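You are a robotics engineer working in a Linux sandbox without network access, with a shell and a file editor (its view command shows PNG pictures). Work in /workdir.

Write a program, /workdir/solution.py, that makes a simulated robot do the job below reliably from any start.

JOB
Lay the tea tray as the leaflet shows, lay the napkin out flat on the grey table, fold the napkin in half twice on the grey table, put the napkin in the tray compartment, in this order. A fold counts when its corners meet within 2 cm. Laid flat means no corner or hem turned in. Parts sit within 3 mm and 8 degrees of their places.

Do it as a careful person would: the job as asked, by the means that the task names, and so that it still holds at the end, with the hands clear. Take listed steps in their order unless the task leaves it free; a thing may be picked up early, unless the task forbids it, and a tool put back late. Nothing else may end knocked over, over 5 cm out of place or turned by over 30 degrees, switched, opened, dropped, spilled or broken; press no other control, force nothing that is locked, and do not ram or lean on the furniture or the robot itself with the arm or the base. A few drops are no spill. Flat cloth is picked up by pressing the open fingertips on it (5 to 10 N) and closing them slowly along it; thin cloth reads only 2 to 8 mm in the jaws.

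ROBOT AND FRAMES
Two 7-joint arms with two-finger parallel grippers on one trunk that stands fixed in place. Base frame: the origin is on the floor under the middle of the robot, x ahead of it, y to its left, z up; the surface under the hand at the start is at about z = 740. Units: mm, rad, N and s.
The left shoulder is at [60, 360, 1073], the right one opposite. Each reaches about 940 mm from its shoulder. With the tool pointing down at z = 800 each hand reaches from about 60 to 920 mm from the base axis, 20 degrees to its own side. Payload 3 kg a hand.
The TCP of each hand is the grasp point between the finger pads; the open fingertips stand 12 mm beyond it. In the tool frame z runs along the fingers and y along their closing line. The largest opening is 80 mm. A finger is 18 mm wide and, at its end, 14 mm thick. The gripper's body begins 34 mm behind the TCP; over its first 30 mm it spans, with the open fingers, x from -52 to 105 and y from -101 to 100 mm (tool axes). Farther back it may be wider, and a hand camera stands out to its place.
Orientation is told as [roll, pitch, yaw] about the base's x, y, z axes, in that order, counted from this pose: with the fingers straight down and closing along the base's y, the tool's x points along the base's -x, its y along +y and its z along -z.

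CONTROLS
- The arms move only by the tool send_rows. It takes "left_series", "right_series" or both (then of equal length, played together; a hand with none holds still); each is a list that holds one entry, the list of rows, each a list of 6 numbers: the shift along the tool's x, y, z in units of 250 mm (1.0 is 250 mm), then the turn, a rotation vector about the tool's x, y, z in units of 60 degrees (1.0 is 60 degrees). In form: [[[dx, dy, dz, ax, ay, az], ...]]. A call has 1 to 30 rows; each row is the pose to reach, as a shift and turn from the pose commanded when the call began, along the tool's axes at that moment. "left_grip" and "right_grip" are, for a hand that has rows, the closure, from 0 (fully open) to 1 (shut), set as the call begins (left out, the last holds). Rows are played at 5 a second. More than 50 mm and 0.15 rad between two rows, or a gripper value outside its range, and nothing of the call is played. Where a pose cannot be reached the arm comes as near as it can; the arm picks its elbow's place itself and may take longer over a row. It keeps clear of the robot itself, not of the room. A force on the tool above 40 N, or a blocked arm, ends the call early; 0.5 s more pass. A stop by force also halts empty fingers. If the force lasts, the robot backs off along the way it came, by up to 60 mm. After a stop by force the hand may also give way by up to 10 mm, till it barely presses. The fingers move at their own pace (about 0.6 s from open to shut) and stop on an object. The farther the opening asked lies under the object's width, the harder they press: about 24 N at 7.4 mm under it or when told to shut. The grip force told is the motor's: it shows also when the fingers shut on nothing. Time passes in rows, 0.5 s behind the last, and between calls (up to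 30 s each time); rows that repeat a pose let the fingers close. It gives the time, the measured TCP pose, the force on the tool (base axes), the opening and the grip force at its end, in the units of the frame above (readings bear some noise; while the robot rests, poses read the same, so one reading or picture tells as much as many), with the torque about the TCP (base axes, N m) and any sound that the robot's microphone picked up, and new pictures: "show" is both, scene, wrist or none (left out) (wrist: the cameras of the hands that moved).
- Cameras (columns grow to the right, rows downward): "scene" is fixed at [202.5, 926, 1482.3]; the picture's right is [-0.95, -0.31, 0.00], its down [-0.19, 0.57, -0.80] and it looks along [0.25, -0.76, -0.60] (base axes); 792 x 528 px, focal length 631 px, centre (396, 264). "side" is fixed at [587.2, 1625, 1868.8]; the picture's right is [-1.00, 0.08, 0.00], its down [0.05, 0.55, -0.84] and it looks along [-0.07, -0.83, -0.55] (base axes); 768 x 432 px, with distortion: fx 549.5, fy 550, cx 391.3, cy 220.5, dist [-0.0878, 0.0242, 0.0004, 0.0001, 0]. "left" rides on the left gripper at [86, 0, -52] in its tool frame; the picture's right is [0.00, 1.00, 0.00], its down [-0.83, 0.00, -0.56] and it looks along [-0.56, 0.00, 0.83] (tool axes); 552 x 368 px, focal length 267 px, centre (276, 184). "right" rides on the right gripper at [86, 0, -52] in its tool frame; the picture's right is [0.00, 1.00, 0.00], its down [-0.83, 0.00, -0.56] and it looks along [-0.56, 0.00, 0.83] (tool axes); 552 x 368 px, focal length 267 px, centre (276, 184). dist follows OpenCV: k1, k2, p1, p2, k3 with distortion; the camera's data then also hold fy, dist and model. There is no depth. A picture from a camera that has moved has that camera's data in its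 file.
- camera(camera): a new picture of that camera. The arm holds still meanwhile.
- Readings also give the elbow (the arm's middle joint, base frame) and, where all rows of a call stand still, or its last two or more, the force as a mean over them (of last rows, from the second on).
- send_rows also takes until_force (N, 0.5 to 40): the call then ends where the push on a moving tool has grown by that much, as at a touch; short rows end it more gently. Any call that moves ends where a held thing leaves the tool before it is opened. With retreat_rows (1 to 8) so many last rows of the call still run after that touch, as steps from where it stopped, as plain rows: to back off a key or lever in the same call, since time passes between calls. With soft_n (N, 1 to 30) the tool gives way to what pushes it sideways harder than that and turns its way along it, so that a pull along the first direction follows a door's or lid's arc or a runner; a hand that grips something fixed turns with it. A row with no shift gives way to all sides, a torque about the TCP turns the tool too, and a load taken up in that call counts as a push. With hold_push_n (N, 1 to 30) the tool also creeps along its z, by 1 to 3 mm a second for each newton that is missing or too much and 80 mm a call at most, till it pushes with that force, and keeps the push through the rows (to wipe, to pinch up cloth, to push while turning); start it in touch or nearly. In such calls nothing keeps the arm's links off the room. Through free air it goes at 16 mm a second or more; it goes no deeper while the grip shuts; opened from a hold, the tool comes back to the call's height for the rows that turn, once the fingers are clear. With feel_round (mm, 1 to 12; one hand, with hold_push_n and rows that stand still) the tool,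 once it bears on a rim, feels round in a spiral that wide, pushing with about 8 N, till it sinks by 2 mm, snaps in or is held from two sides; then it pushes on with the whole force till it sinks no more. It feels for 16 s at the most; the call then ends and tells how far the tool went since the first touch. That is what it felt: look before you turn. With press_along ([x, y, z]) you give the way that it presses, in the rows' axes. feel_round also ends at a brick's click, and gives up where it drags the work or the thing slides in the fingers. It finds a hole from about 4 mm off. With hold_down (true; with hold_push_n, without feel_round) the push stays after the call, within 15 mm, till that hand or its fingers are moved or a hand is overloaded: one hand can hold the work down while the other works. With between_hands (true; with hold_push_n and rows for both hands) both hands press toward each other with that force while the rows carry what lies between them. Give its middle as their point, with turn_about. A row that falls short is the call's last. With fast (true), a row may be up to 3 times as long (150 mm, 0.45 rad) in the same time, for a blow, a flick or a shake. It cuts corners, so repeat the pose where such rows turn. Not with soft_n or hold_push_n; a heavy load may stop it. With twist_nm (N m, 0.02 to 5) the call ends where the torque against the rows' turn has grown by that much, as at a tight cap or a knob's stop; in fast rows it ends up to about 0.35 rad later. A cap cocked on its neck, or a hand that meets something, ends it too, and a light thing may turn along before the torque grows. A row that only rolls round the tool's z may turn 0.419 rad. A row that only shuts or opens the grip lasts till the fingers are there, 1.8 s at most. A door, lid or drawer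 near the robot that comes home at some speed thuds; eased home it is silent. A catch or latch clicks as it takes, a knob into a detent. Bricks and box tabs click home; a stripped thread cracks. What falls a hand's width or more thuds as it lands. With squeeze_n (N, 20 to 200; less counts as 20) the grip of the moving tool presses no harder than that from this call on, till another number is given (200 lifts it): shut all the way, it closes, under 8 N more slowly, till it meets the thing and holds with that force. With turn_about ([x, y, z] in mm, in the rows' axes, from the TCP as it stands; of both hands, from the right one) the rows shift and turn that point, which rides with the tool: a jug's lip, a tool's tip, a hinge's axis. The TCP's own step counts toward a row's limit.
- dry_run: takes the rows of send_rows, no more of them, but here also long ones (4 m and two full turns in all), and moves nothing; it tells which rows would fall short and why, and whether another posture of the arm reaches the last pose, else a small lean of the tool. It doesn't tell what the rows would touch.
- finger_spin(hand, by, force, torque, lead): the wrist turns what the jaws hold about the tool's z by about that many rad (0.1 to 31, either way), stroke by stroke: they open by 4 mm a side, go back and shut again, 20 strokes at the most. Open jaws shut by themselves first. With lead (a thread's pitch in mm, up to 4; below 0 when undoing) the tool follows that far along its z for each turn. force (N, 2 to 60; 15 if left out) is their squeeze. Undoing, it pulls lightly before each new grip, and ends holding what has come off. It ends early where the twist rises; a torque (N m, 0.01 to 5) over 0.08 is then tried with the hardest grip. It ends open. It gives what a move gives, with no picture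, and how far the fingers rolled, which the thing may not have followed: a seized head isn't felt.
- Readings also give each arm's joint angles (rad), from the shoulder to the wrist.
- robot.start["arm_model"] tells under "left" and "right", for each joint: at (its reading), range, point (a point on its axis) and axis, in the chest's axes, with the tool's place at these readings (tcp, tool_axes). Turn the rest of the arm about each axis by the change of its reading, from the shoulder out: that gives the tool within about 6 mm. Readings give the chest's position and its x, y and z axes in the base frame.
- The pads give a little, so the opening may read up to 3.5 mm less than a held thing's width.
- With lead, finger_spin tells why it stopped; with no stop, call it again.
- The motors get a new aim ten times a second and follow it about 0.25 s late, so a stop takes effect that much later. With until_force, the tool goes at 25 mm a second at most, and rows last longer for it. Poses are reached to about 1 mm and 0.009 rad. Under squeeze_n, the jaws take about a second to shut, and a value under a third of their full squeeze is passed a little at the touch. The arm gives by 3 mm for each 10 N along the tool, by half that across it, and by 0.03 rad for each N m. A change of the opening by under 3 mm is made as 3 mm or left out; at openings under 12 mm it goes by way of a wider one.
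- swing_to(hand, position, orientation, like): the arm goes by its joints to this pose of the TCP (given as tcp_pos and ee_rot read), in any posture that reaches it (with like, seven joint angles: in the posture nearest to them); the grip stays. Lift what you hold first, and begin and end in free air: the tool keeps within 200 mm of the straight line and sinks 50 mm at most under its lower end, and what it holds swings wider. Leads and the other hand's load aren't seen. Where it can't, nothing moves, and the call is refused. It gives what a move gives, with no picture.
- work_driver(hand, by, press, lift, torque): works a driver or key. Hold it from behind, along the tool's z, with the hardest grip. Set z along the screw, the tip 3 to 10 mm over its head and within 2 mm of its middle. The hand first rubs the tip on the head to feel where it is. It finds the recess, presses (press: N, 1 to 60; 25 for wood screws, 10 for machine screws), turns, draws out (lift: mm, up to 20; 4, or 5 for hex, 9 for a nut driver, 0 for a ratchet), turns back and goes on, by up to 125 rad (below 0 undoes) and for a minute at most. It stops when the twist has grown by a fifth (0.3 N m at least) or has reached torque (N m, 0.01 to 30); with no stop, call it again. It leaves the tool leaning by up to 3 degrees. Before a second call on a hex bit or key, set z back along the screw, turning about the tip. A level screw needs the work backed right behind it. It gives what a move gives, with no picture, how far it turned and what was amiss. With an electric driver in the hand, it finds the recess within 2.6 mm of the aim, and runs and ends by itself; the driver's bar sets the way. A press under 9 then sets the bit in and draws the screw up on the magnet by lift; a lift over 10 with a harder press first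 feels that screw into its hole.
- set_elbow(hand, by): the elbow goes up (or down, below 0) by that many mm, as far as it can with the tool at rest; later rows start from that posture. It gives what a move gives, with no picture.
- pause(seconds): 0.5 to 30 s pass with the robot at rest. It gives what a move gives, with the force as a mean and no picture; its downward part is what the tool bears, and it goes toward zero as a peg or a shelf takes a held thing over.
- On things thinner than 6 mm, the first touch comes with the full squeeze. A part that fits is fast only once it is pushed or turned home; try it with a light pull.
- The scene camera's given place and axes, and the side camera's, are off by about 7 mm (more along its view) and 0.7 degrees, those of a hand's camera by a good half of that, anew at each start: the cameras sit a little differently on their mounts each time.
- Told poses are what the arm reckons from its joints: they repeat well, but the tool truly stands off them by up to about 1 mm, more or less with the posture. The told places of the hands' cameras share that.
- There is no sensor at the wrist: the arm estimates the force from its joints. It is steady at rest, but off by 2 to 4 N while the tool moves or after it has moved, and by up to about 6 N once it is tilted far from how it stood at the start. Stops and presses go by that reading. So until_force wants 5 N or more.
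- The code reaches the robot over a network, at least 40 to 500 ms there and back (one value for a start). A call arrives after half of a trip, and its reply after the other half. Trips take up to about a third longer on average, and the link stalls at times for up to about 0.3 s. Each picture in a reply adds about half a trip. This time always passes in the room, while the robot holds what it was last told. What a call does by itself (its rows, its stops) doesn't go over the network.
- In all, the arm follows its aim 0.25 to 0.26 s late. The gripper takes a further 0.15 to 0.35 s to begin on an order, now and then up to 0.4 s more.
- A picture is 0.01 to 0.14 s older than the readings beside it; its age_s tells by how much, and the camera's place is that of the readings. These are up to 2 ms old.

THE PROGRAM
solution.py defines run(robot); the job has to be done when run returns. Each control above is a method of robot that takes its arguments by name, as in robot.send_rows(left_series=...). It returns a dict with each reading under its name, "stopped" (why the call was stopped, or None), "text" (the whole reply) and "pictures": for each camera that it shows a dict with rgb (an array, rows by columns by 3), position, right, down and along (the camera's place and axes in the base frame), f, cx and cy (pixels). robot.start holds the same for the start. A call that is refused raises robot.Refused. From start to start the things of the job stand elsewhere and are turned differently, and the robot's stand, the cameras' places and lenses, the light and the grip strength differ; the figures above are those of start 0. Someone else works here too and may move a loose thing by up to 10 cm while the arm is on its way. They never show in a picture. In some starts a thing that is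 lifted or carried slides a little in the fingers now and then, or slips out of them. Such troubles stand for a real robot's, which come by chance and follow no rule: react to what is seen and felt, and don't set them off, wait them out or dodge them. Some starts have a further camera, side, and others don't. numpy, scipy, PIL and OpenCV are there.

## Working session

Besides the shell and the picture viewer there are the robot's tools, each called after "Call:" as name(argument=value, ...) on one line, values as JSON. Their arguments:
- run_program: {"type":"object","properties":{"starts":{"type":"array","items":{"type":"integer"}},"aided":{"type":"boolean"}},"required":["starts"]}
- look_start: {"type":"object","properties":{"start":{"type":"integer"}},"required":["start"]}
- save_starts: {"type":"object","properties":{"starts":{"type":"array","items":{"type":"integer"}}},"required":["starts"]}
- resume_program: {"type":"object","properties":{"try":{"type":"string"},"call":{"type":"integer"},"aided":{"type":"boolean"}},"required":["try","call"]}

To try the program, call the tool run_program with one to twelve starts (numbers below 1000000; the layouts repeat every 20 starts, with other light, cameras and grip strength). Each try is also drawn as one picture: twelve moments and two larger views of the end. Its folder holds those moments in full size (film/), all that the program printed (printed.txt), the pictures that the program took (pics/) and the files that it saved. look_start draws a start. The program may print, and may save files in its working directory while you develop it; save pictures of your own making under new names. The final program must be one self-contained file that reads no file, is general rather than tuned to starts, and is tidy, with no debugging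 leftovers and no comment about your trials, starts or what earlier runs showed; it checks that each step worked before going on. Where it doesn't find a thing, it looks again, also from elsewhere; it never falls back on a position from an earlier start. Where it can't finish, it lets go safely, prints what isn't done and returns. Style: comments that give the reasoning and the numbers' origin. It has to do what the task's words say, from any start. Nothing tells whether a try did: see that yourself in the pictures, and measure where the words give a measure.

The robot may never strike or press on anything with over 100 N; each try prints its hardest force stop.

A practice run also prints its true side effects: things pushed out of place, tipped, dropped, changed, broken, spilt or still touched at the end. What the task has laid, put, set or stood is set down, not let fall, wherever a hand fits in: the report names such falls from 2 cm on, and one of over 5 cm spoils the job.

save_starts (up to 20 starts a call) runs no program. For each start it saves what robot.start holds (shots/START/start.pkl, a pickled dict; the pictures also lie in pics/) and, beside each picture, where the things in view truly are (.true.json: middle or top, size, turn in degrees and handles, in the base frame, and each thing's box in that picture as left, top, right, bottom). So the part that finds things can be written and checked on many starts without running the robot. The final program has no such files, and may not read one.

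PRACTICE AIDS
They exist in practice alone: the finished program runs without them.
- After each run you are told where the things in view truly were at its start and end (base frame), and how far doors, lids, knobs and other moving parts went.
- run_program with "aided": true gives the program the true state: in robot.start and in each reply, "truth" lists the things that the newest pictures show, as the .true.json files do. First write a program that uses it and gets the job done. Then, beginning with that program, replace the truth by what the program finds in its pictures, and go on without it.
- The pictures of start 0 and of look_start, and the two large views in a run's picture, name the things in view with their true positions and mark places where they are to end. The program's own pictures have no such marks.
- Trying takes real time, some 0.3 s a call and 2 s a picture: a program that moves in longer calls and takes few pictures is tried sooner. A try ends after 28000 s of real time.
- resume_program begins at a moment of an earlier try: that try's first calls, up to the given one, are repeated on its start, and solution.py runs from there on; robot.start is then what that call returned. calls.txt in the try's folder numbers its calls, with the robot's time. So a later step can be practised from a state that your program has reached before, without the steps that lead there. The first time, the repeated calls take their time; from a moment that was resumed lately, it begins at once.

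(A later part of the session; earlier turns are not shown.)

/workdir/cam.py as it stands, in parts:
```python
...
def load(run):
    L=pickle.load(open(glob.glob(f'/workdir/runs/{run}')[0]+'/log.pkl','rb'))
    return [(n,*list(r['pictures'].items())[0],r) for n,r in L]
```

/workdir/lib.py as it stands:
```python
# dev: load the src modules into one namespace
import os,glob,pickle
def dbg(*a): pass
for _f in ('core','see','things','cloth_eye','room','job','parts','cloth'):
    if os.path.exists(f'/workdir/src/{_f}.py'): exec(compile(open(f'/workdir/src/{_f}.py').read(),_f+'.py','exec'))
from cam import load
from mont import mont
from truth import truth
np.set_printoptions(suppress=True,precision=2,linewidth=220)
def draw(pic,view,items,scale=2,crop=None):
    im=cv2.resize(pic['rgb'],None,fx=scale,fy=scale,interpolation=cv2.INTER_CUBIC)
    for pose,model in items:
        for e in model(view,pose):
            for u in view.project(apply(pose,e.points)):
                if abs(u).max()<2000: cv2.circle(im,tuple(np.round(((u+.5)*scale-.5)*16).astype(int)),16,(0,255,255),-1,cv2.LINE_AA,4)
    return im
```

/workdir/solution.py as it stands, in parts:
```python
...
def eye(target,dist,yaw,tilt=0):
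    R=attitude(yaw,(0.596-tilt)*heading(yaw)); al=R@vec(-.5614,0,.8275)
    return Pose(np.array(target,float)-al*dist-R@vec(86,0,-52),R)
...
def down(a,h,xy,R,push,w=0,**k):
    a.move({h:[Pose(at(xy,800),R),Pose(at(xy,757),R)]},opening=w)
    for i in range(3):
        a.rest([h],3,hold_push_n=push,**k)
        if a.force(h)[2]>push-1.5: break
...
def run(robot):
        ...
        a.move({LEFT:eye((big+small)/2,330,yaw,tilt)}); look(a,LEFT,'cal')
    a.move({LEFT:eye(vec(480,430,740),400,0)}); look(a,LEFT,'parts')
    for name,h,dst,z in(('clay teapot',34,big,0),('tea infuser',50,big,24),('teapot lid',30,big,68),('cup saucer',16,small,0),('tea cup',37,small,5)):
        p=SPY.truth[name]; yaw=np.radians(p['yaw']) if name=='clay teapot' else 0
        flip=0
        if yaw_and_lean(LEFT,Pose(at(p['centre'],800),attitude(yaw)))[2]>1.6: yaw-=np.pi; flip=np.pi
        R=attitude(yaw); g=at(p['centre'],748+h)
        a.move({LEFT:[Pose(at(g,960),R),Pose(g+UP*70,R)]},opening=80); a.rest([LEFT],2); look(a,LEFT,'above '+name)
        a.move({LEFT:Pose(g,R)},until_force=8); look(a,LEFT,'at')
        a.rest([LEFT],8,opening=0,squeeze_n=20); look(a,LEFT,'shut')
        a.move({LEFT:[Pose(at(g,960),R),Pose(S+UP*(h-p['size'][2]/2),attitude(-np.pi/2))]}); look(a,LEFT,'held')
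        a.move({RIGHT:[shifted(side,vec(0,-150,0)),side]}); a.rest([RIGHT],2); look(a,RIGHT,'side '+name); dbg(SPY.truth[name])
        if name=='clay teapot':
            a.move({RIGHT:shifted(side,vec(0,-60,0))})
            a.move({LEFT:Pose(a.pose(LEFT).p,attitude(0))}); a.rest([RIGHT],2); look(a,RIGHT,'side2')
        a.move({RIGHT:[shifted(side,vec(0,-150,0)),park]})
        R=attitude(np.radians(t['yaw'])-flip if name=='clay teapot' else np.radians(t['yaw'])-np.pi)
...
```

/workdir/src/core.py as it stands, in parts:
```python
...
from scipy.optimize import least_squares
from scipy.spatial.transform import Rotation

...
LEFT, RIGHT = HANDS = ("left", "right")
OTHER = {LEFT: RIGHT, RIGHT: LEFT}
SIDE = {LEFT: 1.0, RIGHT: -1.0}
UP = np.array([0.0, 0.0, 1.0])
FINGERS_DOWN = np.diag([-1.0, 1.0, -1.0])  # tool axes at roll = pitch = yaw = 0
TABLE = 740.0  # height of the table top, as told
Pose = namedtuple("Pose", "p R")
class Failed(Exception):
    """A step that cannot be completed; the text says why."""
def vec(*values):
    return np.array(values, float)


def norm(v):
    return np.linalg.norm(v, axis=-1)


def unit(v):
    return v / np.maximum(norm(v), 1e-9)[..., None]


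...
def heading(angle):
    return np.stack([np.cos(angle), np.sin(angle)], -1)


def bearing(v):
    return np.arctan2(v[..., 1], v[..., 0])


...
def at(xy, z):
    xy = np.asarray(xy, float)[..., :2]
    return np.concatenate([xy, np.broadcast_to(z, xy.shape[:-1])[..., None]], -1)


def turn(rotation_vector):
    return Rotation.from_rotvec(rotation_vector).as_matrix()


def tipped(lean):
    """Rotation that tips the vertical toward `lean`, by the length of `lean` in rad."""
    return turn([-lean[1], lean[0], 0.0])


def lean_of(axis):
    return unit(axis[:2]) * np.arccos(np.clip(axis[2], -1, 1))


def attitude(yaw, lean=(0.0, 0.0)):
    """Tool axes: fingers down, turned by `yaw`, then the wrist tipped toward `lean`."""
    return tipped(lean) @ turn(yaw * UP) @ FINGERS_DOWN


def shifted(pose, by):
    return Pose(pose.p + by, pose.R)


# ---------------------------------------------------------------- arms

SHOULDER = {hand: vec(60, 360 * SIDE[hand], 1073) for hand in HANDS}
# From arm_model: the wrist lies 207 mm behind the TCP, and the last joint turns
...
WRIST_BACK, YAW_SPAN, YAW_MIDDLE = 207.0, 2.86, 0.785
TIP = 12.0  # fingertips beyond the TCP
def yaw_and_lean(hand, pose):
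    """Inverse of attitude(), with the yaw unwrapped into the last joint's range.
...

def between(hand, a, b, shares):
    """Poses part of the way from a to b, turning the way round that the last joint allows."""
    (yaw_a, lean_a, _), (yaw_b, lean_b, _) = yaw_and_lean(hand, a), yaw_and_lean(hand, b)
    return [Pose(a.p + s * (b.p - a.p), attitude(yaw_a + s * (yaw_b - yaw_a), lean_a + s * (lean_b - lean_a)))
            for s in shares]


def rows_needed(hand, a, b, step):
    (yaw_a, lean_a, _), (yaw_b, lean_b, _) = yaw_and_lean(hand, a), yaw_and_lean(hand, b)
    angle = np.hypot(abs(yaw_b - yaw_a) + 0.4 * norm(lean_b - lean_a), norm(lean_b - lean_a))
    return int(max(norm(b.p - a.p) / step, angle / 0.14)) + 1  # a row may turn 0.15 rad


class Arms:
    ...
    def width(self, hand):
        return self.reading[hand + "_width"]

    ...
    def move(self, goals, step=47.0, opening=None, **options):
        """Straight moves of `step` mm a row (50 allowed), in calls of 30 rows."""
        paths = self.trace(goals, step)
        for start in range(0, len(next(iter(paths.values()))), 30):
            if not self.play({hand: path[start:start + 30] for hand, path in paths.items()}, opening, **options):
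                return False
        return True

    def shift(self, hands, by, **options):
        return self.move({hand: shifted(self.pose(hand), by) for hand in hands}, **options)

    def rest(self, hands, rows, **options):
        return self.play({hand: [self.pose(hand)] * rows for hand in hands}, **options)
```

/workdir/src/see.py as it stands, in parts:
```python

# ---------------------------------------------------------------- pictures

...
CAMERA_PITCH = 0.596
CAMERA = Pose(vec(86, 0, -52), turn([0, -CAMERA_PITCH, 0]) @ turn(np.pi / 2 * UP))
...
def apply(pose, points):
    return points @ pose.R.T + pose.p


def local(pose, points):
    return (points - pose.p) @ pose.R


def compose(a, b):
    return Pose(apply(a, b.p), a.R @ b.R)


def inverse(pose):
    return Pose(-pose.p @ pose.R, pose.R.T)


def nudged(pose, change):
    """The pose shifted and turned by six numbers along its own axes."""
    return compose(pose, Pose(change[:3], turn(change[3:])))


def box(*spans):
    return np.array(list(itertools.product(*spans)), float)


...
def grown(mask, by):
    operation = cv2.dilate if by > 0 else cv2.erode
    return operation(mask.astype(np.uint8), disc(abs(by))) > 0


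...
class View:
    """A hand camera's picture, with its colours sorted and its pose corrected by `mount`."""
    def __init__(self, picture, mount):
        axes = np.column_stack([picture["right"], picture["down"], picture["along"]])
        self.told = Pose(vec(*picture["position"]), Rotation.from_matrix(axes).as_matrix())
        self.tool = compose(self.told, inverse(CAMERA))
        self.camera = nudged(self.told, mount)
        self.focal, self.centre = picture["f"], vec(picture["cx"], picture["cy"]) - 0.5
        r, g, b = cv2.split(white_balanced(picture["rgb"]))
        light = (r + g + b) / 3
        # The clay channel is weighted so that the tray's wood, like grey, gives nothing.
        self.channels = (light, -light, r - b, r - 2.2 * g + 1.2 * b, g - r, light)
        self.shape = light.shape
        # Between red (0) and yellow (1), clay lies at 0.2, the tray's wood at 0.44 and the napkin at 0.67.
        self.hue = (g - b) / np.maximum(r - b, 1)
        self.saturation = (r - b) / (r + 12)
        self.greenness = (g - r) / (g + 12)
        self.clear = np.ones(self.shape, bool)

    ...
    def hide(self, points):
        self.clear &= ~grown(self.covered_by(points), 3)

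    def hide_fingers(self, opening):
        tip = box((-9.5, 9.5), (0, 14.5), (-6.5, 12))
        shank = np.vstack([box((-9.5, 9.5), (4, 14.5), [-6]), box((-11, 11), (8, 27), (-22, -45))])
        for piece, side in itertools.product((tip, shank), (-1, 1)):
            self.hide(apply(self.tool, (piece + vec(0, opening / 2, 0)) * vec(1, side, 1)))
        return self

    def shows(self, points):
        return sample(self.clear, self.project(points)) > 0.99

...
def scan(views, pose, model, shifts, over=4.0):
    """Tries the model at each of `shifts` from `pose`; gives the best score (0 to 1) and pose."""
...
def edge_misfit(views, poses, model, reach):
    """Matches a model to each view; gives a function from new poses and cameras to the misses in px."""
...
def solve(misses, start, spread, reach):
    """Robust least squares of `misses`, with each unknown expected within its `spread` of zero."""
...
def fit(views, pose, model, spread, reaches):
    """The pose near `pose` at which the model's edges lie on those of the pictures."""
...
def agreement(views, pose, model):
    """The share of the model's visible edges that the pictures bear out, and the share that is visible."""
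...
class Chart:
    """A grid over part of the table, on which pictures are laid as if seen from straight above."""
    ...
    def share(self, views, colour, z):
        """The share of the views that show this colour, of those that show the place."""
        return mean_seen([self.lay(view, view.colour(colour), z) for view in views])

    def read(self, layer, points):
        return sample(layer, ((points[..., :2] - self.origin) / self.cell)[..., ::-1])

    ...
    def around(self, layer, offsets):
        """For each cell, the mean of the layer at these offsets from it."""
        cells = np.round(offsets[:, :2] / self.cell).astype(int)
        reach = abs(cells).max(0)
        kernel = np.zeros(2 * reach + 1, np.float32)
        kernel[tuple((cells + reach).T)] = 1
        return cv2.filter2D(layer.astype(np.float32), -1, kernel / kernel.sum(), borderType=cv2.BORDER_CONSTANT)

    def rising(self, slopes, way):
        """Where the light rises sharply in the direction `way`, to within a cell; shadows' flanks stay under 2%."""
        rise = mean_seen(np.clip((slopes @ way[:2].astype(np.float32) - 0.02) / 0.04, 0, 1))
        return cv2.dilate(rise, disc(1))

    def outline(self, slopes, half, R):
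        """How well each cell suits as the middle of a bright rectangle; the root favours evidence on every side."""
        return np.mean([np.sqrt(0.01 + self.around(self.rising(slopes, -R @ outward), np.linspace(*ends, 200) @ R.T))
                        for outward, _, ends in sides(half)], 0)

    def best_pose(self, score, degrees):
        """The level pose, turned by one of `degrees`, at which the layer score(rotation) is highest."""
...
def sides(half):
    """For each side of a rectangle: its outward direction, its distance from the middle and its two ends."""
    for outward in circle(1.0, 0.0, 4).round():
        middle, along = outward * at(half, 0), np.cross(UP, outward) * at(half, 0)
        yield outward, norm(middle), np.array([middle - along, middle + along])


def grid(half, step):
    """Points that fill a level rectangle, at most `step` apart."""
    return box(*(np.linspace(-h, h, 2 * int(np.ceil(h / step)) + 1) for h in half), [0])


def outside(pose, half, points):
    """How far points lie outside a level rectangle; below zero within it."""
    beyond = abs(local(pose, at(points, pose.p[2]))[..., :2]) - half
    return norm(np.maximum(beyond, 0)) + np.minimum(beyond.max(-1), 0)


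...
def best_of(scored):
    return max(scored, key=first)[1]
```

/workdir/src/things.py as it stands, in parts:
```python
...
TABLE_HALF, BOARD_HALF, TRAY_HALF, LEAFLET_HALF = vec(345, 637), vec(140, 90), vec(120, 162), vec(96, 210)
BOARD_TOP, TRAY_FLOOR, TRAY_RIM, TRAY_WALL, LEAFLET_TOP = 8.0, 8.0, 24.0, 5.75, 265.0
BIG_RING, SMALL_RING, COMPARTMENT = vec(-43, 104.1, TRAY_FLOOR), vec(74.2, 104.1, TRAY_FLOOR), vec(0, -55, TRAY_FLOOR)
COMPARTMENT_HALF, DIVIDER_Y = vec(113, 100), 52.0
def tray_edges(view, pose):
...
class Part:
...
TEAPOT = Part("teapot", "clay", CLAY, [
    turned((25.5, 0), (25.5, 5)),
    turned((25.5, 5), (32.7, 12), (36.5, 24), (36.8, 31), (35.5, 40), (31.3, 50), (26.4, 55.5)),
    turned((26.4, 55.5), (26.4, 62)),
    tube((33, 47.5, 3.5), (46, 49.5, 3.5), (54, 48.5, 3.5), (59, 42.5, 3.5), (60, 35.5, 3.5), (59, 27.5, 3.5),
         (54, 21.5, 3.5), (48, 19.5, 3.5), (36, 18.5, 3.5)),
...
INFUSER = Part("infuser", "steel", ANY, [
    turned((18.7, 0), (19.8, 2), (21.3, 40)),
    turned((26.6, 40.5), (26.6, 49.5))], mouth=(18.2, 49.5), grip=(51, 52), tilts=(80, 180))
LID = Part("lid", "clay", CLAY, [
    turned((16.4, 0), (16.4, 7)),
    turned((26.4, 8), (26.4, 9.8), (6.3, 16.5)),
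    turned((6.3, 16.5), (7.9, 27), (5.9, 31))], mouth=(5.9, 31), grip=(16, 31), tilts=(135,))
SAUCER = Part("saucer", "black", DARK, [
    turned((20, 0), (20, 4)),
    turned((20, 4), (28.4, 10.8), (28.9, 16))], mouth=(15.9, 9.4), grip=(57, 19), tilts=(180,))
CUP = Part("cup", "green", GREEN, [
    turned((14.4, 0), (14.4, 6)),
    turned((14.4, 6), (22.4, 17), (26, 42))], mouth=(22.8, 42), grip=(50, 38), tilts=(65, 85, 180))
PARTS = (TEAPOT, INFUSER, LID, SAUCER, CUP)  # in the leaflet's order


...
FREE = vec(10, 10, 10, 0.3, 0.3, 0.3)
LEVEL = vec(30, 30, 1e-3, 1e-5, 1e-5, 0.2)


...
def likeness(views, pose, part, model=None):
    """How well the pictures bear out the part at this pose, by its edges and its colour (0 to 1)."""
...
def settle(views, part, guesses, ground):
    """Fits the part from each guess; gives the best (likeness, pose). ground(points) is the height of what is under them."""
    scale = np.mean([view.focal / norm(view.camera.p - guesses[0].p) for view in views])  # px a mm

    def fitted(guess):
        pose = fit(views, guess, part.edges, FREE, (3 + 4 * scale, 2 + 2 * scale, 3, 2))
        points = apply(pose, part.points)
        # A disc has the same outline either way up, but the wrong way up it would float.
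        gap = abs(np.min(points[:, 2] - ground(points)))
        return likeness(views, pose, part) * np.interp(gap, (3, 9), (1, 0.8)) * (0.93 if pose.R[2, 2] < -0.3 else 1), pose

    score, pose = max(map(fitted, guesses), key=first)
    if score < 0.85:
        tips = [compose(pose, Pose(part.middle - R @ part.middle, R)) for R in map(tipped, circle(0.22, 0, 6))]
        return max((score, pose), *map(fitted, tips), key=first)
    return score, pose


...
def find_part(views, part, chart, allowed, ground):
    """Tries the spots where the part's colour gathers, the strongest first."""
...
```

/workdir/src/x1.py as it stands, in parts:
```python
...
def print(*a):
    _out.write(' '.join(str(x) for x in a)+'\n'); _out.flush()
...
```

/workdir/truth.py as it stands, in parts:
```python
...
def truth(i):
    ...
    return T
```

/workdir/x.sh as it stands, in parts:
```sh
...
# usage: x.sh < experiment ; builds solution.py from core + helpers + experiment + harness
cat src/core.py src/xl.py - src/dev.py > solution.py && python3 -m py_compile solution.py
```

```bash
cd /workdir && python3 - <<'EOF'
s=open('src/core.py').read()
s=s.replace('''def between(hand''','''def comfort(hand, pose):
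    """How far within the arm's reach a pose is: below 0 it is out of reach, from 1 on easy.

    From arm_model: upper arm 327 mm, forearm 393 mm and bent by 0.21 rad, wrist offset 88 mm.
    The elbow lets the wrist be 213 to 719 mm from the shoulder, and the wrist bends back 0.58 rad.
    """
    z, out = pose.R[:, 2], pose.p - WRIST_BACK * pose.R[:, 2] - SHOULDER[hand]
    radial = unit(at(out, 0))
    wrist = out - 88 * unit(radial - (radial @ z) * z)
    span = np.clip(norm(wrist), 100, 719)
    forearm = np.arccos((span ** 2 + 393 ** 2 - 327 ** 2) / (2 * 393 * span)) - np.arcsin(unit(wrist)[2]) + 0.21
    bend = np.arctan2(-z[2], radial @ z) - forearm
    return min((span - 225) / 60, (700 - span) / 60, (bend + 0.45) / 0.3, (YAW_SPAN - 0.2 - yaw_and_lean(hand, pose)[2]) / 0.6, 1)


def between(hand''')
s=s.replace('''    return int(max(norm(b.p - a.p) / step, angle / 0.14)) + 1  # a row may turn 0.15 rad''','''    return int(max(norm(b.p - a.p) / step, angle / 0.14)) + 1  # a row may turn 0.15 rad''')
s=s.replace('''def shifted(pose, by):
    return Pose(pose.p + by, pose.R)
''','''def shifted(pose, by):
    return Pose(pose.p + by, pose.R)


def drawn_back(pose, by):
    return shifted(pose, -by * pose.R[:, 2])
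''')
open('src/core.py','w').write(s)
s=open('src/things.py').read()
s=s.replace('''    def fitted(guess):
        pose = fit(views, guess, part.edges, FREE,''','''    def fitted(guess, freedom=FREE):
        pose = fit(views, guess, part.edges, freedom,''')
s=s.replace('''        return max((score, pose), *map(fitted, tips), key=first)
    return score, pose
''','''        score, pose = max((score, pose), *map(fitted, tips), key=first)
    if tilt_of(pose) < 0.35:
        # A small tilt hardly shows from above, so it has to fit clearly better than none.
        level_score, level = fitted(upright(part, pose), UPRIGHT)
        if level_score > 0.9 * score:
            return level_score, level
    return score, pose
''')
s=s.replace('''LEVEL = vec(30, 30, 1e-3, 1e-5, 1e-5, 0.2)
''','''UPRIGHT = vec(10, 10, 10, 1e-5, 1e-5, 0.3)
LEVEL = vec(30, 30, 1e-3, 1e-5, 1e-5, 0.2)


def tilt_of(pose):
    return norm(lean_of(pose.R[:, 2]))


def upright(part, pose):
    R = tipped(lean_of(pose.R[:, 2])).T @ pose.R
    return Pose(apply(pose, part.middle) - part.middle, R)


def rough_mount(picture):
    """How far the camera is off its told place, by where the open fingers' pads show."""
    view, steps = View(picture, np.zeros(6)), np.linspace(-12, 12, 21)
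    _, pads = scan([view], view.tool, pad_edges, box(steps, steps, 1.5 * steps) @ view.told.R.T, over=5)
    return np.concatenate([(view.tool.p - pads.p) @ view.told.R, np.zeros(3)])


def fine_mount(pictures, mount, pose, model):
    """The camera's mount and a level thing's pose that together explain the thing and the pads in all pictures."""
    views, bare = [View(picture, mount).hide_fingers(80) for picture in pictures], [View(p, mount) for p in pictures[-2:]]
    unknown = np.concatenate([np.zeros(6), mount])
    for reach in (10, 7, 4, 2, 2):
        for view in views + bare:
            view.camera = nudged(view.told, unknown[6:])
        thing = edge_misfit(views, [nudged(pose, unknown[:6])] * len(views), model, reach)
        pads = edge_misfit(bare, [view.tool for view in bare], pad_edges, min(reach, 5))

        def misses(x):
            return np.concatenate([thing([nudged(pose, x[:6])] * len(views), [nudged(v.told, x[6:]) for v in views]),
                                   pads([view.tool for view in bare], [nudged(v.told, x[6:]) for v in bare])])
        # The mounts are told to be off by about 4 mm, more along the view, and 0.4 degrees.
        unknown = solve(misses, unknown, np.concatenate([LEVEL, vec(4, 4, 6, 0.007, 0.007, 0.007)]), reach)
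    return unknown[6:], nudged(pose, unknown[:6])
''')
open('src/things.py','w').write(s)
s=open('src/see.py').read()
s=s.replace('''        self.tool = compose(self.told''','''        self.picture = picture
        self.tool = compose(self.told''')
open('src/see.py','w').write(s)
EOF
cat > src/room.py <<'EOF'


# ---------------------------------------------------------------- the room


def eye_pose(target, distance, yaw=0.0, tilt=0.0):
    """The tool's pose at which its camera looks at `target`, `tilt` ahead of straight down."""
    R = attitude(yaw, (CAMERA_PITCH - tilt) * heading(yaw))
    return Pose(target - distance * (R @ CAMERA.R)[:, 2] - R @ CAMERA.p, R)


# Between them these two views cover the table's front half. A hand with nothing to do waits here.
LOOKOUT = {LEFT: eye_pose(vec(510, 420, TABLE), 440), RIGHT: eye_pose(vec(510, -290, TABLE), 440)}
HANDS_APART = 230.0  # two half widths of a hand, and some air


def hand_boxes(opening):
    """The hand as boxes that run back to the wrist: least and greatest x, half width in y, and z of the front face."""
    finger = opening / 2
    return vec([-9, 9, finger + 14.5, TIP], [-11, 11, finger + 21, -6], [-11, 11, finger + 27, -14], [-20, 20, 101, -34],
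               [-32, 32, 102, -42], [-52, 0, 18, -43], [0, 115, 20, -46], [-60, 60, 60, -100])


def clearance(pose, opening, points):
    """The least distance from the hand to these points; below zero they are in its way."""
    x, y, z = local(pose, points[norm(points - drawn_back(pose, 130).p) < 250]).T
    x_low, x_high, half, front = hand_boxes(opening).T[..., None]
    beyond = np.stack([np.maximum(x_low - x, x - x_high), abs(y) - half, np.maximum(z - front, -300 - z)], -1)
    return np.min(norm(np.maximum(beyond, 0)) + np.minimum(beyond.max(-1), 0), initial=50)


def hand_corners(pose, opening):
    return apply(pose, np.vstack([box((low, high), (-half, half), [z]) for low, high, half, z in hand_boxes(opening)]))


def above(hand, point, height, yaw):
    """The pose that points at `point` from `height`, as nearly straight down as the arm's reach allows."""
    outward = unit((point - SHOULDER[hand])[:2])
    poses = [drawn_back(Pose(point, attitude(yaw, lean * outward)), height) for lean in np.linspace(-0.6, 0.6, 13)]
    return max(poses, key=lambda pose: min(comfort(hand, pose), 0.4) - 0.2 * norm(lean_of(-pose.R[:, 2])))


class Room(Arms):
    """Keeps track of where things are, and moves the hands clear of them."""

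    def __init__(self, robot):
        super().__init__(robot)
        self.chart = Chart(vec(550, 0), vec(400, 850), 3.0)  # all that the arms reach
        self.mount, self.parts = {}, {}
        self.table = self.leaflet = self.board = self.tray = None
        self.napkin = np.zeros((0, 3))

    # ------------------------------------------------------------ looking

    def look(self, hand):
        picture = self.robot.camera(camera=hand)["pictures"][hand]
        if hand not in self.mount:
            self.mount[hand] = rough_mount(picture)
        view = View(picture, self.mount[hand]).hide_fingers(self.width(hand))
        if self.leaflet:  # its pictures of the things must not pass for the things
            view.hide(self.leaflet_points())
        return view

    def look_round(self, hand, point, height, turns=(-0.8, 0.8)):
        """Pictures of a place from above it; turning the wrist takes the camera round it."""
        yaws = bearing(point - SHOULDER[hand]) - SIDE[hand] * 0.3 + vec(*turns)
        now = yaw_and_lean(hand, self.pose(hand))[0]
        views = []
        for yaw in yaws if abs(yaws[0] - now) < abs(yaws[-1] - now) else yaws[::-1]:
            self.go(hand, above(hand, point, height, yaw), opening=80)
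            views.append(self.look(hand))
        return views

    def survey(self):
        """Finds the table and what is on it, and the hand cameras' true mounts."""
        views = []
        for poses in ({hand: eye_pose(vec(690, 50 + 230 * SIDE[hand], TABLE), 490, tilt=0.45) for hand in HANDS}, LOOKOUT):
            self.move({hand: [pose, pose] for hand, pose in poses.items()}, opening=80)
            views += [self.look(hand) for hand in HANDS]
        chart, slopes = self.chart, self.chart.slopes(views, TABLE)
        self.table = chart.best_pose(lambda R: chart.outline(slopes, TABLE_HALF, R), range(-4, 5))
        self.find_tray(views)
        slopes *= self.bare_table(views)[..., None]

        def leaflet_foot(R):
            # Of all the lines on the leaflet, only its foot has plain table in front of it.
            rise, foot = chart.rising(slopes, R[:, 0]), vec(-LEAFLET_HALF[0], 0, 0)
            return (chart.around(rise, (grid((0, LEAFLET_HALF[1]), 3) + foot) @ R.T)
                    - chart.around(rise, (grid((6, LEAFLET_HALF[1]), 3) + foot - vec(16, 0, 0)) @ R.T))
        self.leaflet = chart.best_pose(leaflet_foot, range(-20, 21))
        self.find_board(views)
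        for hand, name, model in ((LEFT, "board", board_edges), (RIGHT, "tray", tray_edges)):
            own = views[HANDS.index(hand)::2] + self.look_round(hand, getattr(self, name).p, 270, (-1.3, 0, 1.3))
            self.mount[hand], pose = fine_mount([view.picture for view in own], self.mount[hand], getattr(self, name), model)
            setattr(self, name, pose)
            self.go(hand, LOOKOUT[hand])
            dbg("MOUNT", hand, self.mount[hand] * [1, 1, 1, 57, 57, 57], off(name, pose))
        dbg("ROOM", off("table", self.table), off("leaflet", self.leaflet))

    def bare_table(self, views):
        """The chart's cells that are on the table and clear of the tray and the napkin."""
        return ((outside(self.table, TABLE_HALF, self.chart.points) < -15) & (outside(self.tray, TRAY_HALF, self.chart.points) > 20)
                & ~grown(self.chart.share(views, "yellow", TABLE) > 0, 3))

    def find_tray(self, views):
        chart = self.chart
        wood = chart.share(views, "wood", TABLE + 16) * (outside(self.table, TABLE_HALF, chart.points) < -10)
        rough = chart.best_pose(lambda R: chart.around(wood, grid(TRAY_HALF, chart.cell) @ R.T), range(0, 180, 3))
        poses = [fit(views, nudged(rough, vec(0, 0, 0, 0, 0, way)), tray_edges, LEVEL, (12, 7, 4, 2)) for way in (0, np.pi)]
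        # The outline is the same either way round; the rings tell which it is.
        self.tray = max(poses, key=lambda pose: sum(
            scan([view], pose, lambda *seen: tray_edges(*seen)[-4:], grid((9, 9), 1.5), 2.5)[0] for view in views))
        if chart.read(wood, apply(self.tray, grid(TRAY_HALF, 10))).mean() < 0.35:
            raise Failed("the tea tray is not to be seen")

    def find_board(self, views):
        chart = self.chart
        allowed = self.bare_table(views) & (outside(self.leaflet, LEAFLET_HALF + vec(0, 60), chart.points) > 20)
        slopes = chart.slopes(views, TABLE + BOARD_TOP) * allowed[..., None]
        rough = chart.best_pose(lambda R: chart.outline(slopes, BOARD_HALF, R), range(-90, 90, 3))
        self.board = fit(views, rough, board_edges, LEVEL, (6, 3))

    def overview(self):
        """Looks from both lookouts, and searches anew for whatever is not where it was."""
        for hand in HANDS:
            self.go(hand, LOOKOUT[hand], opening=80)
        views = [self.look(hand) for hand in HANDS]
        self.tray = fit(views, self.tray, tray_edges, LEVEL, (5, 2))
        if agreement(views[1:], self.tray, tray_edges)[0] < 0.45:
            self.find_tray(views)
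        self.find_napkin(views)
        self.find_parts(views)

    def find_napkin(self, views):
        """Points that the napkin may fill: those that every view shows yellow. Crumpled, it is about 60 mm high."""
        on_table = outside(self.table, TABLE_HALF, self.chart.points) < 0
        self.napkin = np.vstack([
            at(self.chart.points[::3, ::3][grown(on_table & (self.chart.share(views, "yellow", z) > 0.9), -2)[::3, ::3]], z)
            for z in TABLE + vec(5, 25, 45, 60)])

    def find_parts(self, views):
        """Confirms the parts that are still in their places, then searches what is left of the pictures for the others."""
        lost = []
        for part in (TEAPOT, CUP, LID, SAUCER, INFUSER):  # the most distinct first
            pose = self.parts.get(part)
            near = [view for view in views if pose and view.shows(apply(pose, part.points)).mean() > 0.6]
            if pose and (self.is_seated(part) or not near or max(
                    likeness([view], fit([view], pose, part.edges, LEVEL, (4, 2)), part) for view in near) > 0.45):
                continue
            lost.append(part)
            self.parts.pop(part, None)
        for view, (part, pose) in itertools.product(views, self.parts.items()):
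            part.hide(view, pose)
        for part in lost:
            score, pose = find_part(views, part, self.chart, outside(self.table, TABLE_HALF, self.chart.points) < -15, self.ground)
            dbg("FOUND", part.name, score, off(part, pose))
            if score > 0.45:
                self.parts[part] = pose
                for view in views:
                    part.hide(view, pose)

    # ------------------------------------------------------------ what is where

    def seat(self, part):
        """The part's place as the leaflet shows it. The teapot's handle (its x) points to the small ring."""
        support, offset = SEATS[part]
        return compose(self.tray if support is None else self.parts[support], Pose(offset, np.eye(3)))

    def is_seated(self, part):
        """The task allows 3 mm and 8 degrees; some of that is left for the error of seeing."""
        support = SEATS[part][0]
        if part not in self.parts or not (support is None or self.is_seated(support)):
            return False
        error = compose(inverse(self.seat(part)), self.parts[part])
        twist = abs(bearing(error.R[:, 0])) if part is TEAPOT else 0
        return norm(error.p[:2]) < 2.6 and abs(error.p[2]) < 3 and max(tilt_of(error), twist) < np.radians(5)

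    def ground(self, points):
        return (TABLE + BOARD_TOP * (outside(self.board, BOARD_HALF, points) < 0)
                + TRAY_FLOOR * (outside(self.tray, TRAY_HALF, points) < 0))

    def leaflet_points(self):
        face = grid(LEAFLET_HALF + vec(0, 15), 16)
        return apply(self.leaflet, at(face, np.minimum(1.55 * (face[:, 0] + LEAFLET_HALF[0]), LEAFLET_TOP)))  # it leans back 33 degrees

    def obstacles(self, but=None):
        """Points of everything that stands up from the table, and of the wall at its right end."""
        rims = [np.linspace(*ends, 70) for half in (TRAY_HALF, TRAY_HALF - TRAY_WALL) for _, _, ends in sides(half)]
        rims.append(grid((TRAY_HALF[0], TRAY_WALL / 2), 5) + vec(0, DIVIDER_Y, 0))
        wall = box(np.arange(-345, 345, 25), [-TABLE_HALF[1]], np.arange(0, 700, 25))
        return np.vstack([apply(self.tray, at(np.vstack(rims), TRAY_RIM)), apply(self.table, wall), self.leaflet_points(),
                          *([] if but == "napkin" else [self.napkin]),
                          *(apply(pose, part.points) for part, pose in self.parts.items() if part is not but)])

    # ------------------------------------------------------------ moving

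    def route(self, hand, goal, load):
        """Waypoints to `goal`: the straight line, or else the least rise and detour that keep clear and within reach.

        load: points of what the hand holds, in the tool frame.
        """
        start, obstacles, routes = self.pose(hand), self.obstacles(), []
        nearest = cKDTree(obstacles)

        def room_at(pose):
            room = clearance(pose, 80, obstacles)
            if load is not None:
                room = min(room, nearest.query(apply(pose, load[::5]), distance_upper_bound=50)[0].min())
            return min(room / 15, 1 + 3 * comfort(hand, pose), 1)

        enough = min(room_at(start), room_at(goal)) - 0.1
        for rise, outward in itertools.product((None, 0, 40, 80, 130), (0, 70)):
            level = max(start.p[2], goal.p[2]) + (rise or 0)
            ends = [start, goal] if rise is None else [Pose(at(pose.p, level), pose.R) for pose in (start, goal)]
            middle = between(hand, *ends, [0.5])[0]
            points = [ends[0], shifted(middle, outward * unit(at(middle.p - SHOULDER[hand], 0))), ends[1], goal]
            room = min(room_at(pose) for a, b in zip([start] + points, points)
                       for pose in between(hand, a, b, np.linspace(0, 1, rows_needed(hand, a, b, 25) + 1)[1:]))
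            if room >= enough:
                return points
            routes.append((room, points))
        dbg("NO CLEAR ROUTE", enough, [r[0] for r in routes])
        return best_of(routes)

    def go(self, hand, goal, load=None, **options):
        """Through free air to `goal`."""
        if rows_needed(hand, self.pose(hand), goal, 3) == 1 and options.get("opening", 0) < self.width(hand) + 3:
            return
        if self.move({hand: self.route(hand, goal, load)}, **options):
            return
        if self.reading["stopped"] is not None:
            raise Failed("the " + hand + " hand was stopped on its way")
        # Straight lines can wind the arm up against a joint's limit; by its joints it finds a plain posture again.
        self.shift([hand], UP * max(0, TABLE + 200 - self.pose(hand).p[2]))
        self.swing(hand, Pose(at(goal.p, max(goal.p[2], TABLE + 200)), goal.R))
        if not self.move({hand: [goal, goal]}, **options):
            raise Failed("the " + hand + " hand does not reach its goal")
EOF
python3 - <<'EOF'
s=open('/workdir/src/core.py').read()
s=s.replace("from scipy.spatial.transform","from scipy.spatial import cKDTree\nfrom scipy.spatial.transform")
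s+='''
    def swing(self, hand, goal):
        """By the joints to `goal`, in the posture nearest to the plain one with the elbow up."""
        azimuth, yaw = bearing(goal.p - SHOULDER[hand]), yaw_and_lean(hand, goal)[0]
        try:
            self.reading = self.robot.swing_to(
                hand=hand, position=goal.p.tolist(), like=[-azimuth, 0.3, 0.0, 2.0, 0.0, 0.8, yaw - azimuth],
                orientation=Rotation.from_matrix(goal.R @ FINGERS_DOWN).as_euler("xyz").tolist())
        except self.robot.Refused as refusal:
            raise Failed("the " + hand + " hand does not reach its goal") from refusal
'''
open('/workdir/src/core.py','w').write(s)
s=open('/workdir/src/things.py').read()
s=s.replace('''PARTS = (TEAPOT, INFUSER, LID, SAUCER, CUP)  # in the leaflet's order
''','''
# The leaflet's steps in their order: what each part goes on (None: the tray) and where it then stands on that.
SEATS = {TEAPOT: (None, BIG_RING), INFUSER: (TEAPOT, 22 * UP), LID: (INFUSER, 43 * UP),
         SAUCER: (None, SMALL_RING), CUP: (SAUCER, 7 * UP)}
''')
open('/workdir/src/things.py','w').write(s)
EOF
cat > src/parts.py <<'EOF'


# ---------------------------------------------------------------- laying the tray

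HOVER = 115.0  # from this far above, the camera sees past a held part to its seat
GRASP_GAP, RELEASE_GAP = 14.0, 7.0  # how much wider than a part the jaws are to take it and to let it go


def grips(part):
    """The tool's possible poses on a part, in the part's frame: turned about its axis and pitched about the closing line."""
    spins = np.radians([0, 15, -15, 30, -30, 180, 165, 195, 150, 210] if part is TEAPOT else np.arange(0, 360, 15))
    # The teapot is too tall for the palm to be pitched over it; flat parts leave the fingertips little room.
    pitches = {TEAPOT: (0,), LID: (0, 0.3, -0.3), SAUCER: (0, 0.2, -0.2, 0.4, -0.4)}.get(part, (0, 0.3, -0.3, 0.5, -0.5, 0.7, -0.7))
    pads = (part.grip_height - 3) * UP  # the pads' middle is 3 mm beyond the TCP
    return [(pitch, drawn_back(Pose(pads, attitude(spin, pitch * heading(spin))), 3)) for pitch in pitches for spin in spins]


class TeaSet:
    """Lays the tray. The right hand seats every part; one it cannot take upright is first stood on the table for it."""

    def __init__(self, room):
        self.room = room

    def lay(self):
        for part in SEATS:
            trouble = "it would not sit in its place"
            for _ in range(8):
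                if self.room.is_seated(part):
                    break
                try:
                    self.advance(part)
                except Failed as failure:
                    trouble = str(failure)
                    dbg("FAILED", trouble)
            if not self.room.is_seated(part):
                raise Failed(f"the {part.name} is not in its place: {trouble}")

    def advance(self, part):
        """Brings the part one move nearer to its seat."""
        room = self.room
        self.find(part)
        hand = RIGHT if room.parts[part].p[1] < LOOKOUT[LEFT].p[1] - HANDS_APART else LEFT
        self.inspect(hand, part)
        if room.is_seated(part):
            return
        hand, grasp, spot = self.plan(part)
        room.go(OTHER[hand], LOOKOUT[OTHER[hand]])
        held = self.pick(hand, part, grasp)
        try:
            self.place(hand, part, held, spot)
        except Failed:
            if room.width(hand) > part.width - 6 and part not in room.parts:
                self.place(hand, part, held, self.free_spot(hand, room.pose(hand).p))
            raise
        if spot is None:
            self.check(part)

    # ------------------------------------------------------------ seeing

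    def find(self, part):
        room = self.room
        room.overview()
        # Fingers, or taller things, may hide it from the lookouts.
        for y, x in itertools.product((450, 130, -200), (600, 400)):
            if part in room.parts:
                return
            hand = LEFT if y > 0 else RIGHT
            room.go(OTHER[hand], LOOKOUT[OTHER[hand]])
            room.find_parts(room.look_round(hand, vec(x, y, TABLE), 280))
        if part not in room.parts:
            raise Failed("it is not to be seen")

    def hide_others(self, views, part):
        """Masks the parts that stand nearer to the camera than this one."""
        middle = apply(self.room.parts[part], part.middle)
        for view, (other, pose) in itertools.product(views, self.room.parts.items()):
            if norm(apply(pose, other.middle) - view.camera.p) < norm(middle - view.camera.p) - 1:
                other.hide(view, pose)
        return views

    def inspect(self, hand, part):
        room = self.room
        middle = apply(room.parts[part], part.middle)
        views = self.hide_others(room.look_round(hand, middle, HOVER + 25), part)
        score, pose = settle(views, part, [room.parts.pop(part)], room.ground)
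        if score < 0.7:
            score, pose = max((score, pose), find_part(views, part, Chart(middle, vec(150, 150), 3.0), True, room.ground), key=first)
        dbg("INSPECT", hand, part.name, score, off(part, pose))
        if score < 0.45:
            raise Failed("it is no longer where it was seen")
        room.parts[part] = pose

    def check(self, part):
        """Measures a part that has just been seated, and the tray in the same pictures."""
        room = self.room
        views = self.hide_others(room.look_round(RIGHT, apply(room.parts[part], part.middle), HOVER + 35, (-0.6, 0.6)), part)
        free = fit(views, room.parts[part], part.seated_edges, FREE, (9, 5, 3, 2))
        level = fit(views, upright(part, free), part.seated_edges, UPRIGHT, (3, 2))
        free_score, level_score = (likeness(views, pose, part, part.seated_edges) for pose in (free, level))
        room.parts[part] = level if tilt_of(free) < np.radians(3) or level_score > 0.97 * free_score else free
        dbg("CHECK", part.name, free_score, level_score, off(part, free), off(part, level), "seat", local(room.seat(part), room.parts[part].p), room.is_seated(part))
        if max(free_score, level_score) < 0.45:
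            del room.parts[part]

    def in_hand(self, view, part, held):
        """The part's pose in the tool frame, measured anew: it may have slid or swung between the pads."""
        tool, found = view.tool, []
        slides = box(np.arange(-8, 9, 2), [0], np.arange(-4, 13, 2)) @ tool.R.T
        for swing in (0, 0.25, -0.25):
            guess = compose(nudged(tool, vec(0, 0, 0, 0, swing, 0)), held)
            pose = fit([view], scan([view], guess, part.edges, slides, over=7)[1], part.edges, FREE / 3, (8, 4, 3, 2))
            found.append((likeness([view], pose, part), compose(inverse(tool), pose)))
            if found[-1][0] > 0.6:
                break
        dbg("HELD", part.name, [round(f[0], 2) for f in found], "slid", apply(best_of(found), part.middle) - apply(held, part.middle), off(part, compose(tool, best_of(found))))
        return best_of(found)

    # ------------------------------------------------------------ planning

    def merit(self, hand, pose, opening, obstacles):
        """How good a pose is to take or leave a part at; minus infinity if the hand cannot be there."""
        ease = min(comfort(hand, p) for p in (pose, drawn_back(pose, HOVER), shifted(pose, HOVER * UP)))
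        if ease < 0 or SIDE[hand] * (pose.p[1] - LOOKOUT[OTHER[hand]].p[1]) < HANDS_APART:
            return -np.inf
        corners = hand_corners(pose, opening)
        room = min(clearance(pose, opening, obstacles), 3 * np.min(corners[:, 2] - self.room.ground(corners)), 16)
        return np.sqrt(room) + ease - 2 * norm(lean_of(-pose.R[:, 2])) ** 2 - 0.1 * yaw_and_lean(hand, pose)[2] if room > 1 else -np.inf

    def leave_pose(self, hand, part, held, spot):
        """The best (merit, tool pose) that stands the held part upright on `spot`, or with None in its seat."""
        room = self.room
        place = room.seat(part) if spot is None else Pose(spot, np.eye(3))
        obstacles = room.obstacles(but=part)
        if spot is None:  # what lies right under the part is its seat, not in the way
            obstacles = obstacles[norm((obstacles - place.p)[:, :2]) > 30]
        spins = [0] if part is TEAPOT and spot is None else np.radians(np.arange(0, 360, 10))
        poses = [compose(nudged(place, vec(0, 0, 0, 0, 0, spin)), inverse(held)) for spin in spins]
        return max(((self.merit(hand, pose, part.width + RELEASE_GAP, obstacles), pose) for pose in poses), key=first)

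    def free_spot(self, hand, near):
        """Level ground with room around it, that this hand and the right one both reach."""
        room = self.room
        spots = room.chart.points[::4, ::4].reshape(-1, 2)
        good = (outside(room.table, TABLE_HALF, spots) < -65) & (abs(outside(room.board, BOARD_HALF, spots)) > 36)
        good &= outside(room.tray, TRAY_HALF, spots) > 0
        for reacher in (hand, RIGHT):
            good &= abs(norm(spots - SHOULDER[reacher][:2]) - 540) < 195
            good &= SIDE[reacher] * (spots[:, 1] - LOOKOUT[OTHER[reacher]].p[1]) > HANDS_APART + 10
        if not good.any():
            raise Failed("there is no room to stand it on the table")
        spots = spots[good]
        spot = spots[np.argmax(np.minimum(cKDTree(room.obstacles()[:, :2]).query(spots)[0], 100) - 0.05 * norm(spots - near[:2]))]
        return at(spot, room.ground(spot))

    def plan(self, part):
        """The hand, its pose on the part, and the spot to stand the part on (None: its seat)."""
        pose, obstacles = self.room.parts[part], self.room.obstacles(but=part)
        if part is not TEAPOT:  # a round part has no front; this way one closing line is level
            pose = Pose(pose.p, tipped(lean_of(pose.R[:, 2])) @ turn(bearing(pose.R[:, 2]) * UP))
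        for hand, to_seat in ((RIGHT, True), (LEFT, False), (RIGHT, False)):
            spot = None if to_seat else self.free_spot(hand, pose.p)
            leaving, options = {}, []
            for index, (pitch, grip) in enumerate(grips(part)):
                taking = self.merit(hand, compose(pose, grip), min(part.width + GRASP_GAP, 80), obstacles)
                if taking > -np.inf and not (to_seat and (pitch or tilt_of(pose) > 0.6)):
                    kind = index if part is TEAPOT else pitch
                    if kind not in leaving:
                        leaving[kind] = self.leave_pose(hand, part, inverse(grip), spot)[0]
                    options.append((taking + leaving[kind], compose(pose, grip)))
            if options and max(options, key=first)[0] > -np.inf:
                dbg("PLAN", part.name, hand, spot, max(options, key=first)[0], yaw_and_lean(hand, best_of(options)))
                return hand, best_of(options), spot
        raise Failed("no hand can take it as it lies")

    # ------------------------------------------------------------ handling

    def pick(self, hand, part, grasp):
        """Takes the part up; gives its pose in the tool frame."""
        room = self.room
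        room.go(hand, drawn_back(grasp, HOVER), opening=80)
        # Someone may have moved the part meanwhile: look once more above it, and again round it before closing.
        for back, options in ((50, {"opening": part.width + GRASP_GAP}), (0, {"until_force": 8}), (0, None)):
            view = self.hide_others([room.look(hand)], part)[0]
            seen = fit([view], room.parts[part], part.edges, vec(3, 3, 3, 1e-5, 1e-5, 1e-5), (9, 5, 3))
            dbg("NEAR", back, likeness([view], seen, part), seen.p - room.parts[part].p)
            there = likeness([view], seen, part) > 0.3 and norm(seen.p - room.parts[part].p) < 6
            if not there or (options and not room.move({hand: [drawn_back(grasp, back)] * 2}, step=30, **options)):
                room.move({hand: drawn_back(grasp, HOVER)}, step=20)
                raise Failed("it is not where the fingers came to take it")
        room.rest([hand], 3, opening=0)
        if abs(room.width(hand) - part.width + 1) > 4.5:
            room.rest([hand], 2, opening=max(room.width(hand), part.width) + RELEASE_GAP)
            room.move({hand: drawn_back(grasp, HOVER)}, step=20)
            raise Failed("the fingers did not close on it")
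        held = compose(inverse(room.pose(hand)), room.parts.pop(part))
        room.shift([hand], 40 * UP, step=15)
        return held

    def place(self, hand, part, held, spot):
        room = self.room
        for _ in range(3):
            if room.width(hand) < part.width - 6:
                raise Failed("it slipped out of the fingers")
            held = self.in_hand(room.look(hand), part, held)
            merit, goal = self.leave_pose(hand, part, held, spot)
            if merit == -np.inf and spot is None:
                raise Failed("it has shifted too far in the fingers")
            room.go(hand, shifted(goal, (HOVER if spot is None else 40) * UP), load=apply(held, part.points), step=35)
            view = room.look(hand)
            held = self.in_hand(view, part, held)
            if spot is None:
                self.aim(view, part, held)
            place = room.seat(part) if spot is None else Pose(spot, np.eye(3))
            if part is not TEAPOT or spot is not None:
                place = Pose(place.p, upright(part, compose(view.tool, held)).R)
            goal = compose(place, inverse(held))
            # Stop just above the seat's rim, so that the last move is short and hence exact.
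            rim = part.pieces[0][:, 2].max() if spot is None else 0
            room.move({hand: [shifted(goal, (rim + 12) * UP)] * 2}, step=25)
            room.move({hand: shifted(goal, -6 * UP)}, step=2.5, until_force=6)
            if room.width(hand) < part.width - 6:
                room.move({hand: drawn_back(room.pose(hand), HOVER)}, step=20)
                room.parts[part] = place
                return
            view = room.look(hand)
            held = self.in_hand(view, part, held)
            standing = compose(view.tool, held)
            dbg("DOWN", part.name, standing.p - place.p, "hand", room.pose(hand).p - goal.p, "merit", merit)
            if spot is not None or standing.p[2] - place.p[2] < 2.5:
                break
            room.move({hand: shifted(goal, (rim + 20) * UP)}, step=15)
        else:
            raise Failed("it does not go into its seat")
        room.rest([hand], 2, opening=room.width(hand) + RELEASE_GAP)
        room.parts[part] = standing
        room.move({hand: [drawn_back(room.pose(hand), back) for back in (10, 30, 75)]}, step=25)

    def aim(self, view, part, held):
        """Measures the seat in the picture that shows the held part, so that the camera's errors cancel."""
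        room, support = self.room, SEATS[part][0]
        part.hide(view, compose(view.tool, held))
        for other in set(room.parts) - {support} - ({TEAPOT} if support is INFUSER else set()):
            other.hide(view, room.parts[other])
        before, model = (room.tray, tray_edges) if support is None else (room.parts[support], support.seated_edges)
        seen = fit([view], before, model, LEVEL, (7, 4, 2))
        dbg("AIM", agreement([view], seen, model), seen.p - before.p, off(support or "tray", seen))
        if agreement([view], seen, model)[0] < 0.4:
            room.parts.pop(support, None)
            raise Failed("its seat is no longer where it was seen")
        if support is None:
            room.tray = seen
        else:
            room.parts[support] = seen
EOF
cat > src/job.py <<'EOF'


def run(robot):
    room = Room(robot)
    try:
        room.survey()
        TeaSet(room).lay()
        room.overview()
    except Failed as failure:
        print("Not done:", failure)
EOF
cat >> src/dev.py <<'EOF'
_NAMES={'teapot':'clay teapot','infuser':'tea infuser','lid':'teapot lid','saucer':'cup saucer','cup':'tea cup','tray':'tea tray','board':'white parts board','table':'grey table','leaflet':'leaflet'}
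def off(thing,pose):
    if pose is None: return 'none'
    n=thing if isinstance(thing,str) else thing.name; t=SPY.truth.get(_NAMES[n])
    c=pose.p if isinstance(thing,str) else apply(pose,thing.middle)
    y=np.degrees(bearing(pose.R[:,0])); tl=np.degrees(tilt_of(pose))
    if not t: return '@%s y%.0f t%.0f'%(c,y,tl)
    e=c-vec(*t.get('centre',t.get('top')))
    return '@%s err%s'%(c.round().astype(int),e[:2] if isinstance(thing,str) else e)+(' y%.1f/%.0f'%(y,t['yaw']) if n in('teapot','tray','leaflet') else '')+('' if isinstance(thing,str) else ' t%.1f/%.0f'%(tl,t['tilt']))
EOF
cat > build.sh <<'EOF'
#!/bin/bash
# build.sh [jobfile] : dev build with harness
cd /workdir; F=""; for m in core see things room parts cloth_eye cloth; do [ -f src/$m.py ] && F="$F src/$m.py"; done
cat $F ${1:-src/job.py} src/dev.py > solution.py && python3 -m py_compile solution.py && wc -l solution.py
EOF
chmod +x build.sh; ./build.sh; sed -i "s/('core','see','things','cloth_eye','room','job','parts','cloth')/('core','see','things','room','parts','cloth_eye','cloth')/" lib.py; python3 -m pyflakes solution.py 2>&1 | head
```

```text
1309 solution.py
python3.13: No module named pyflakes
```

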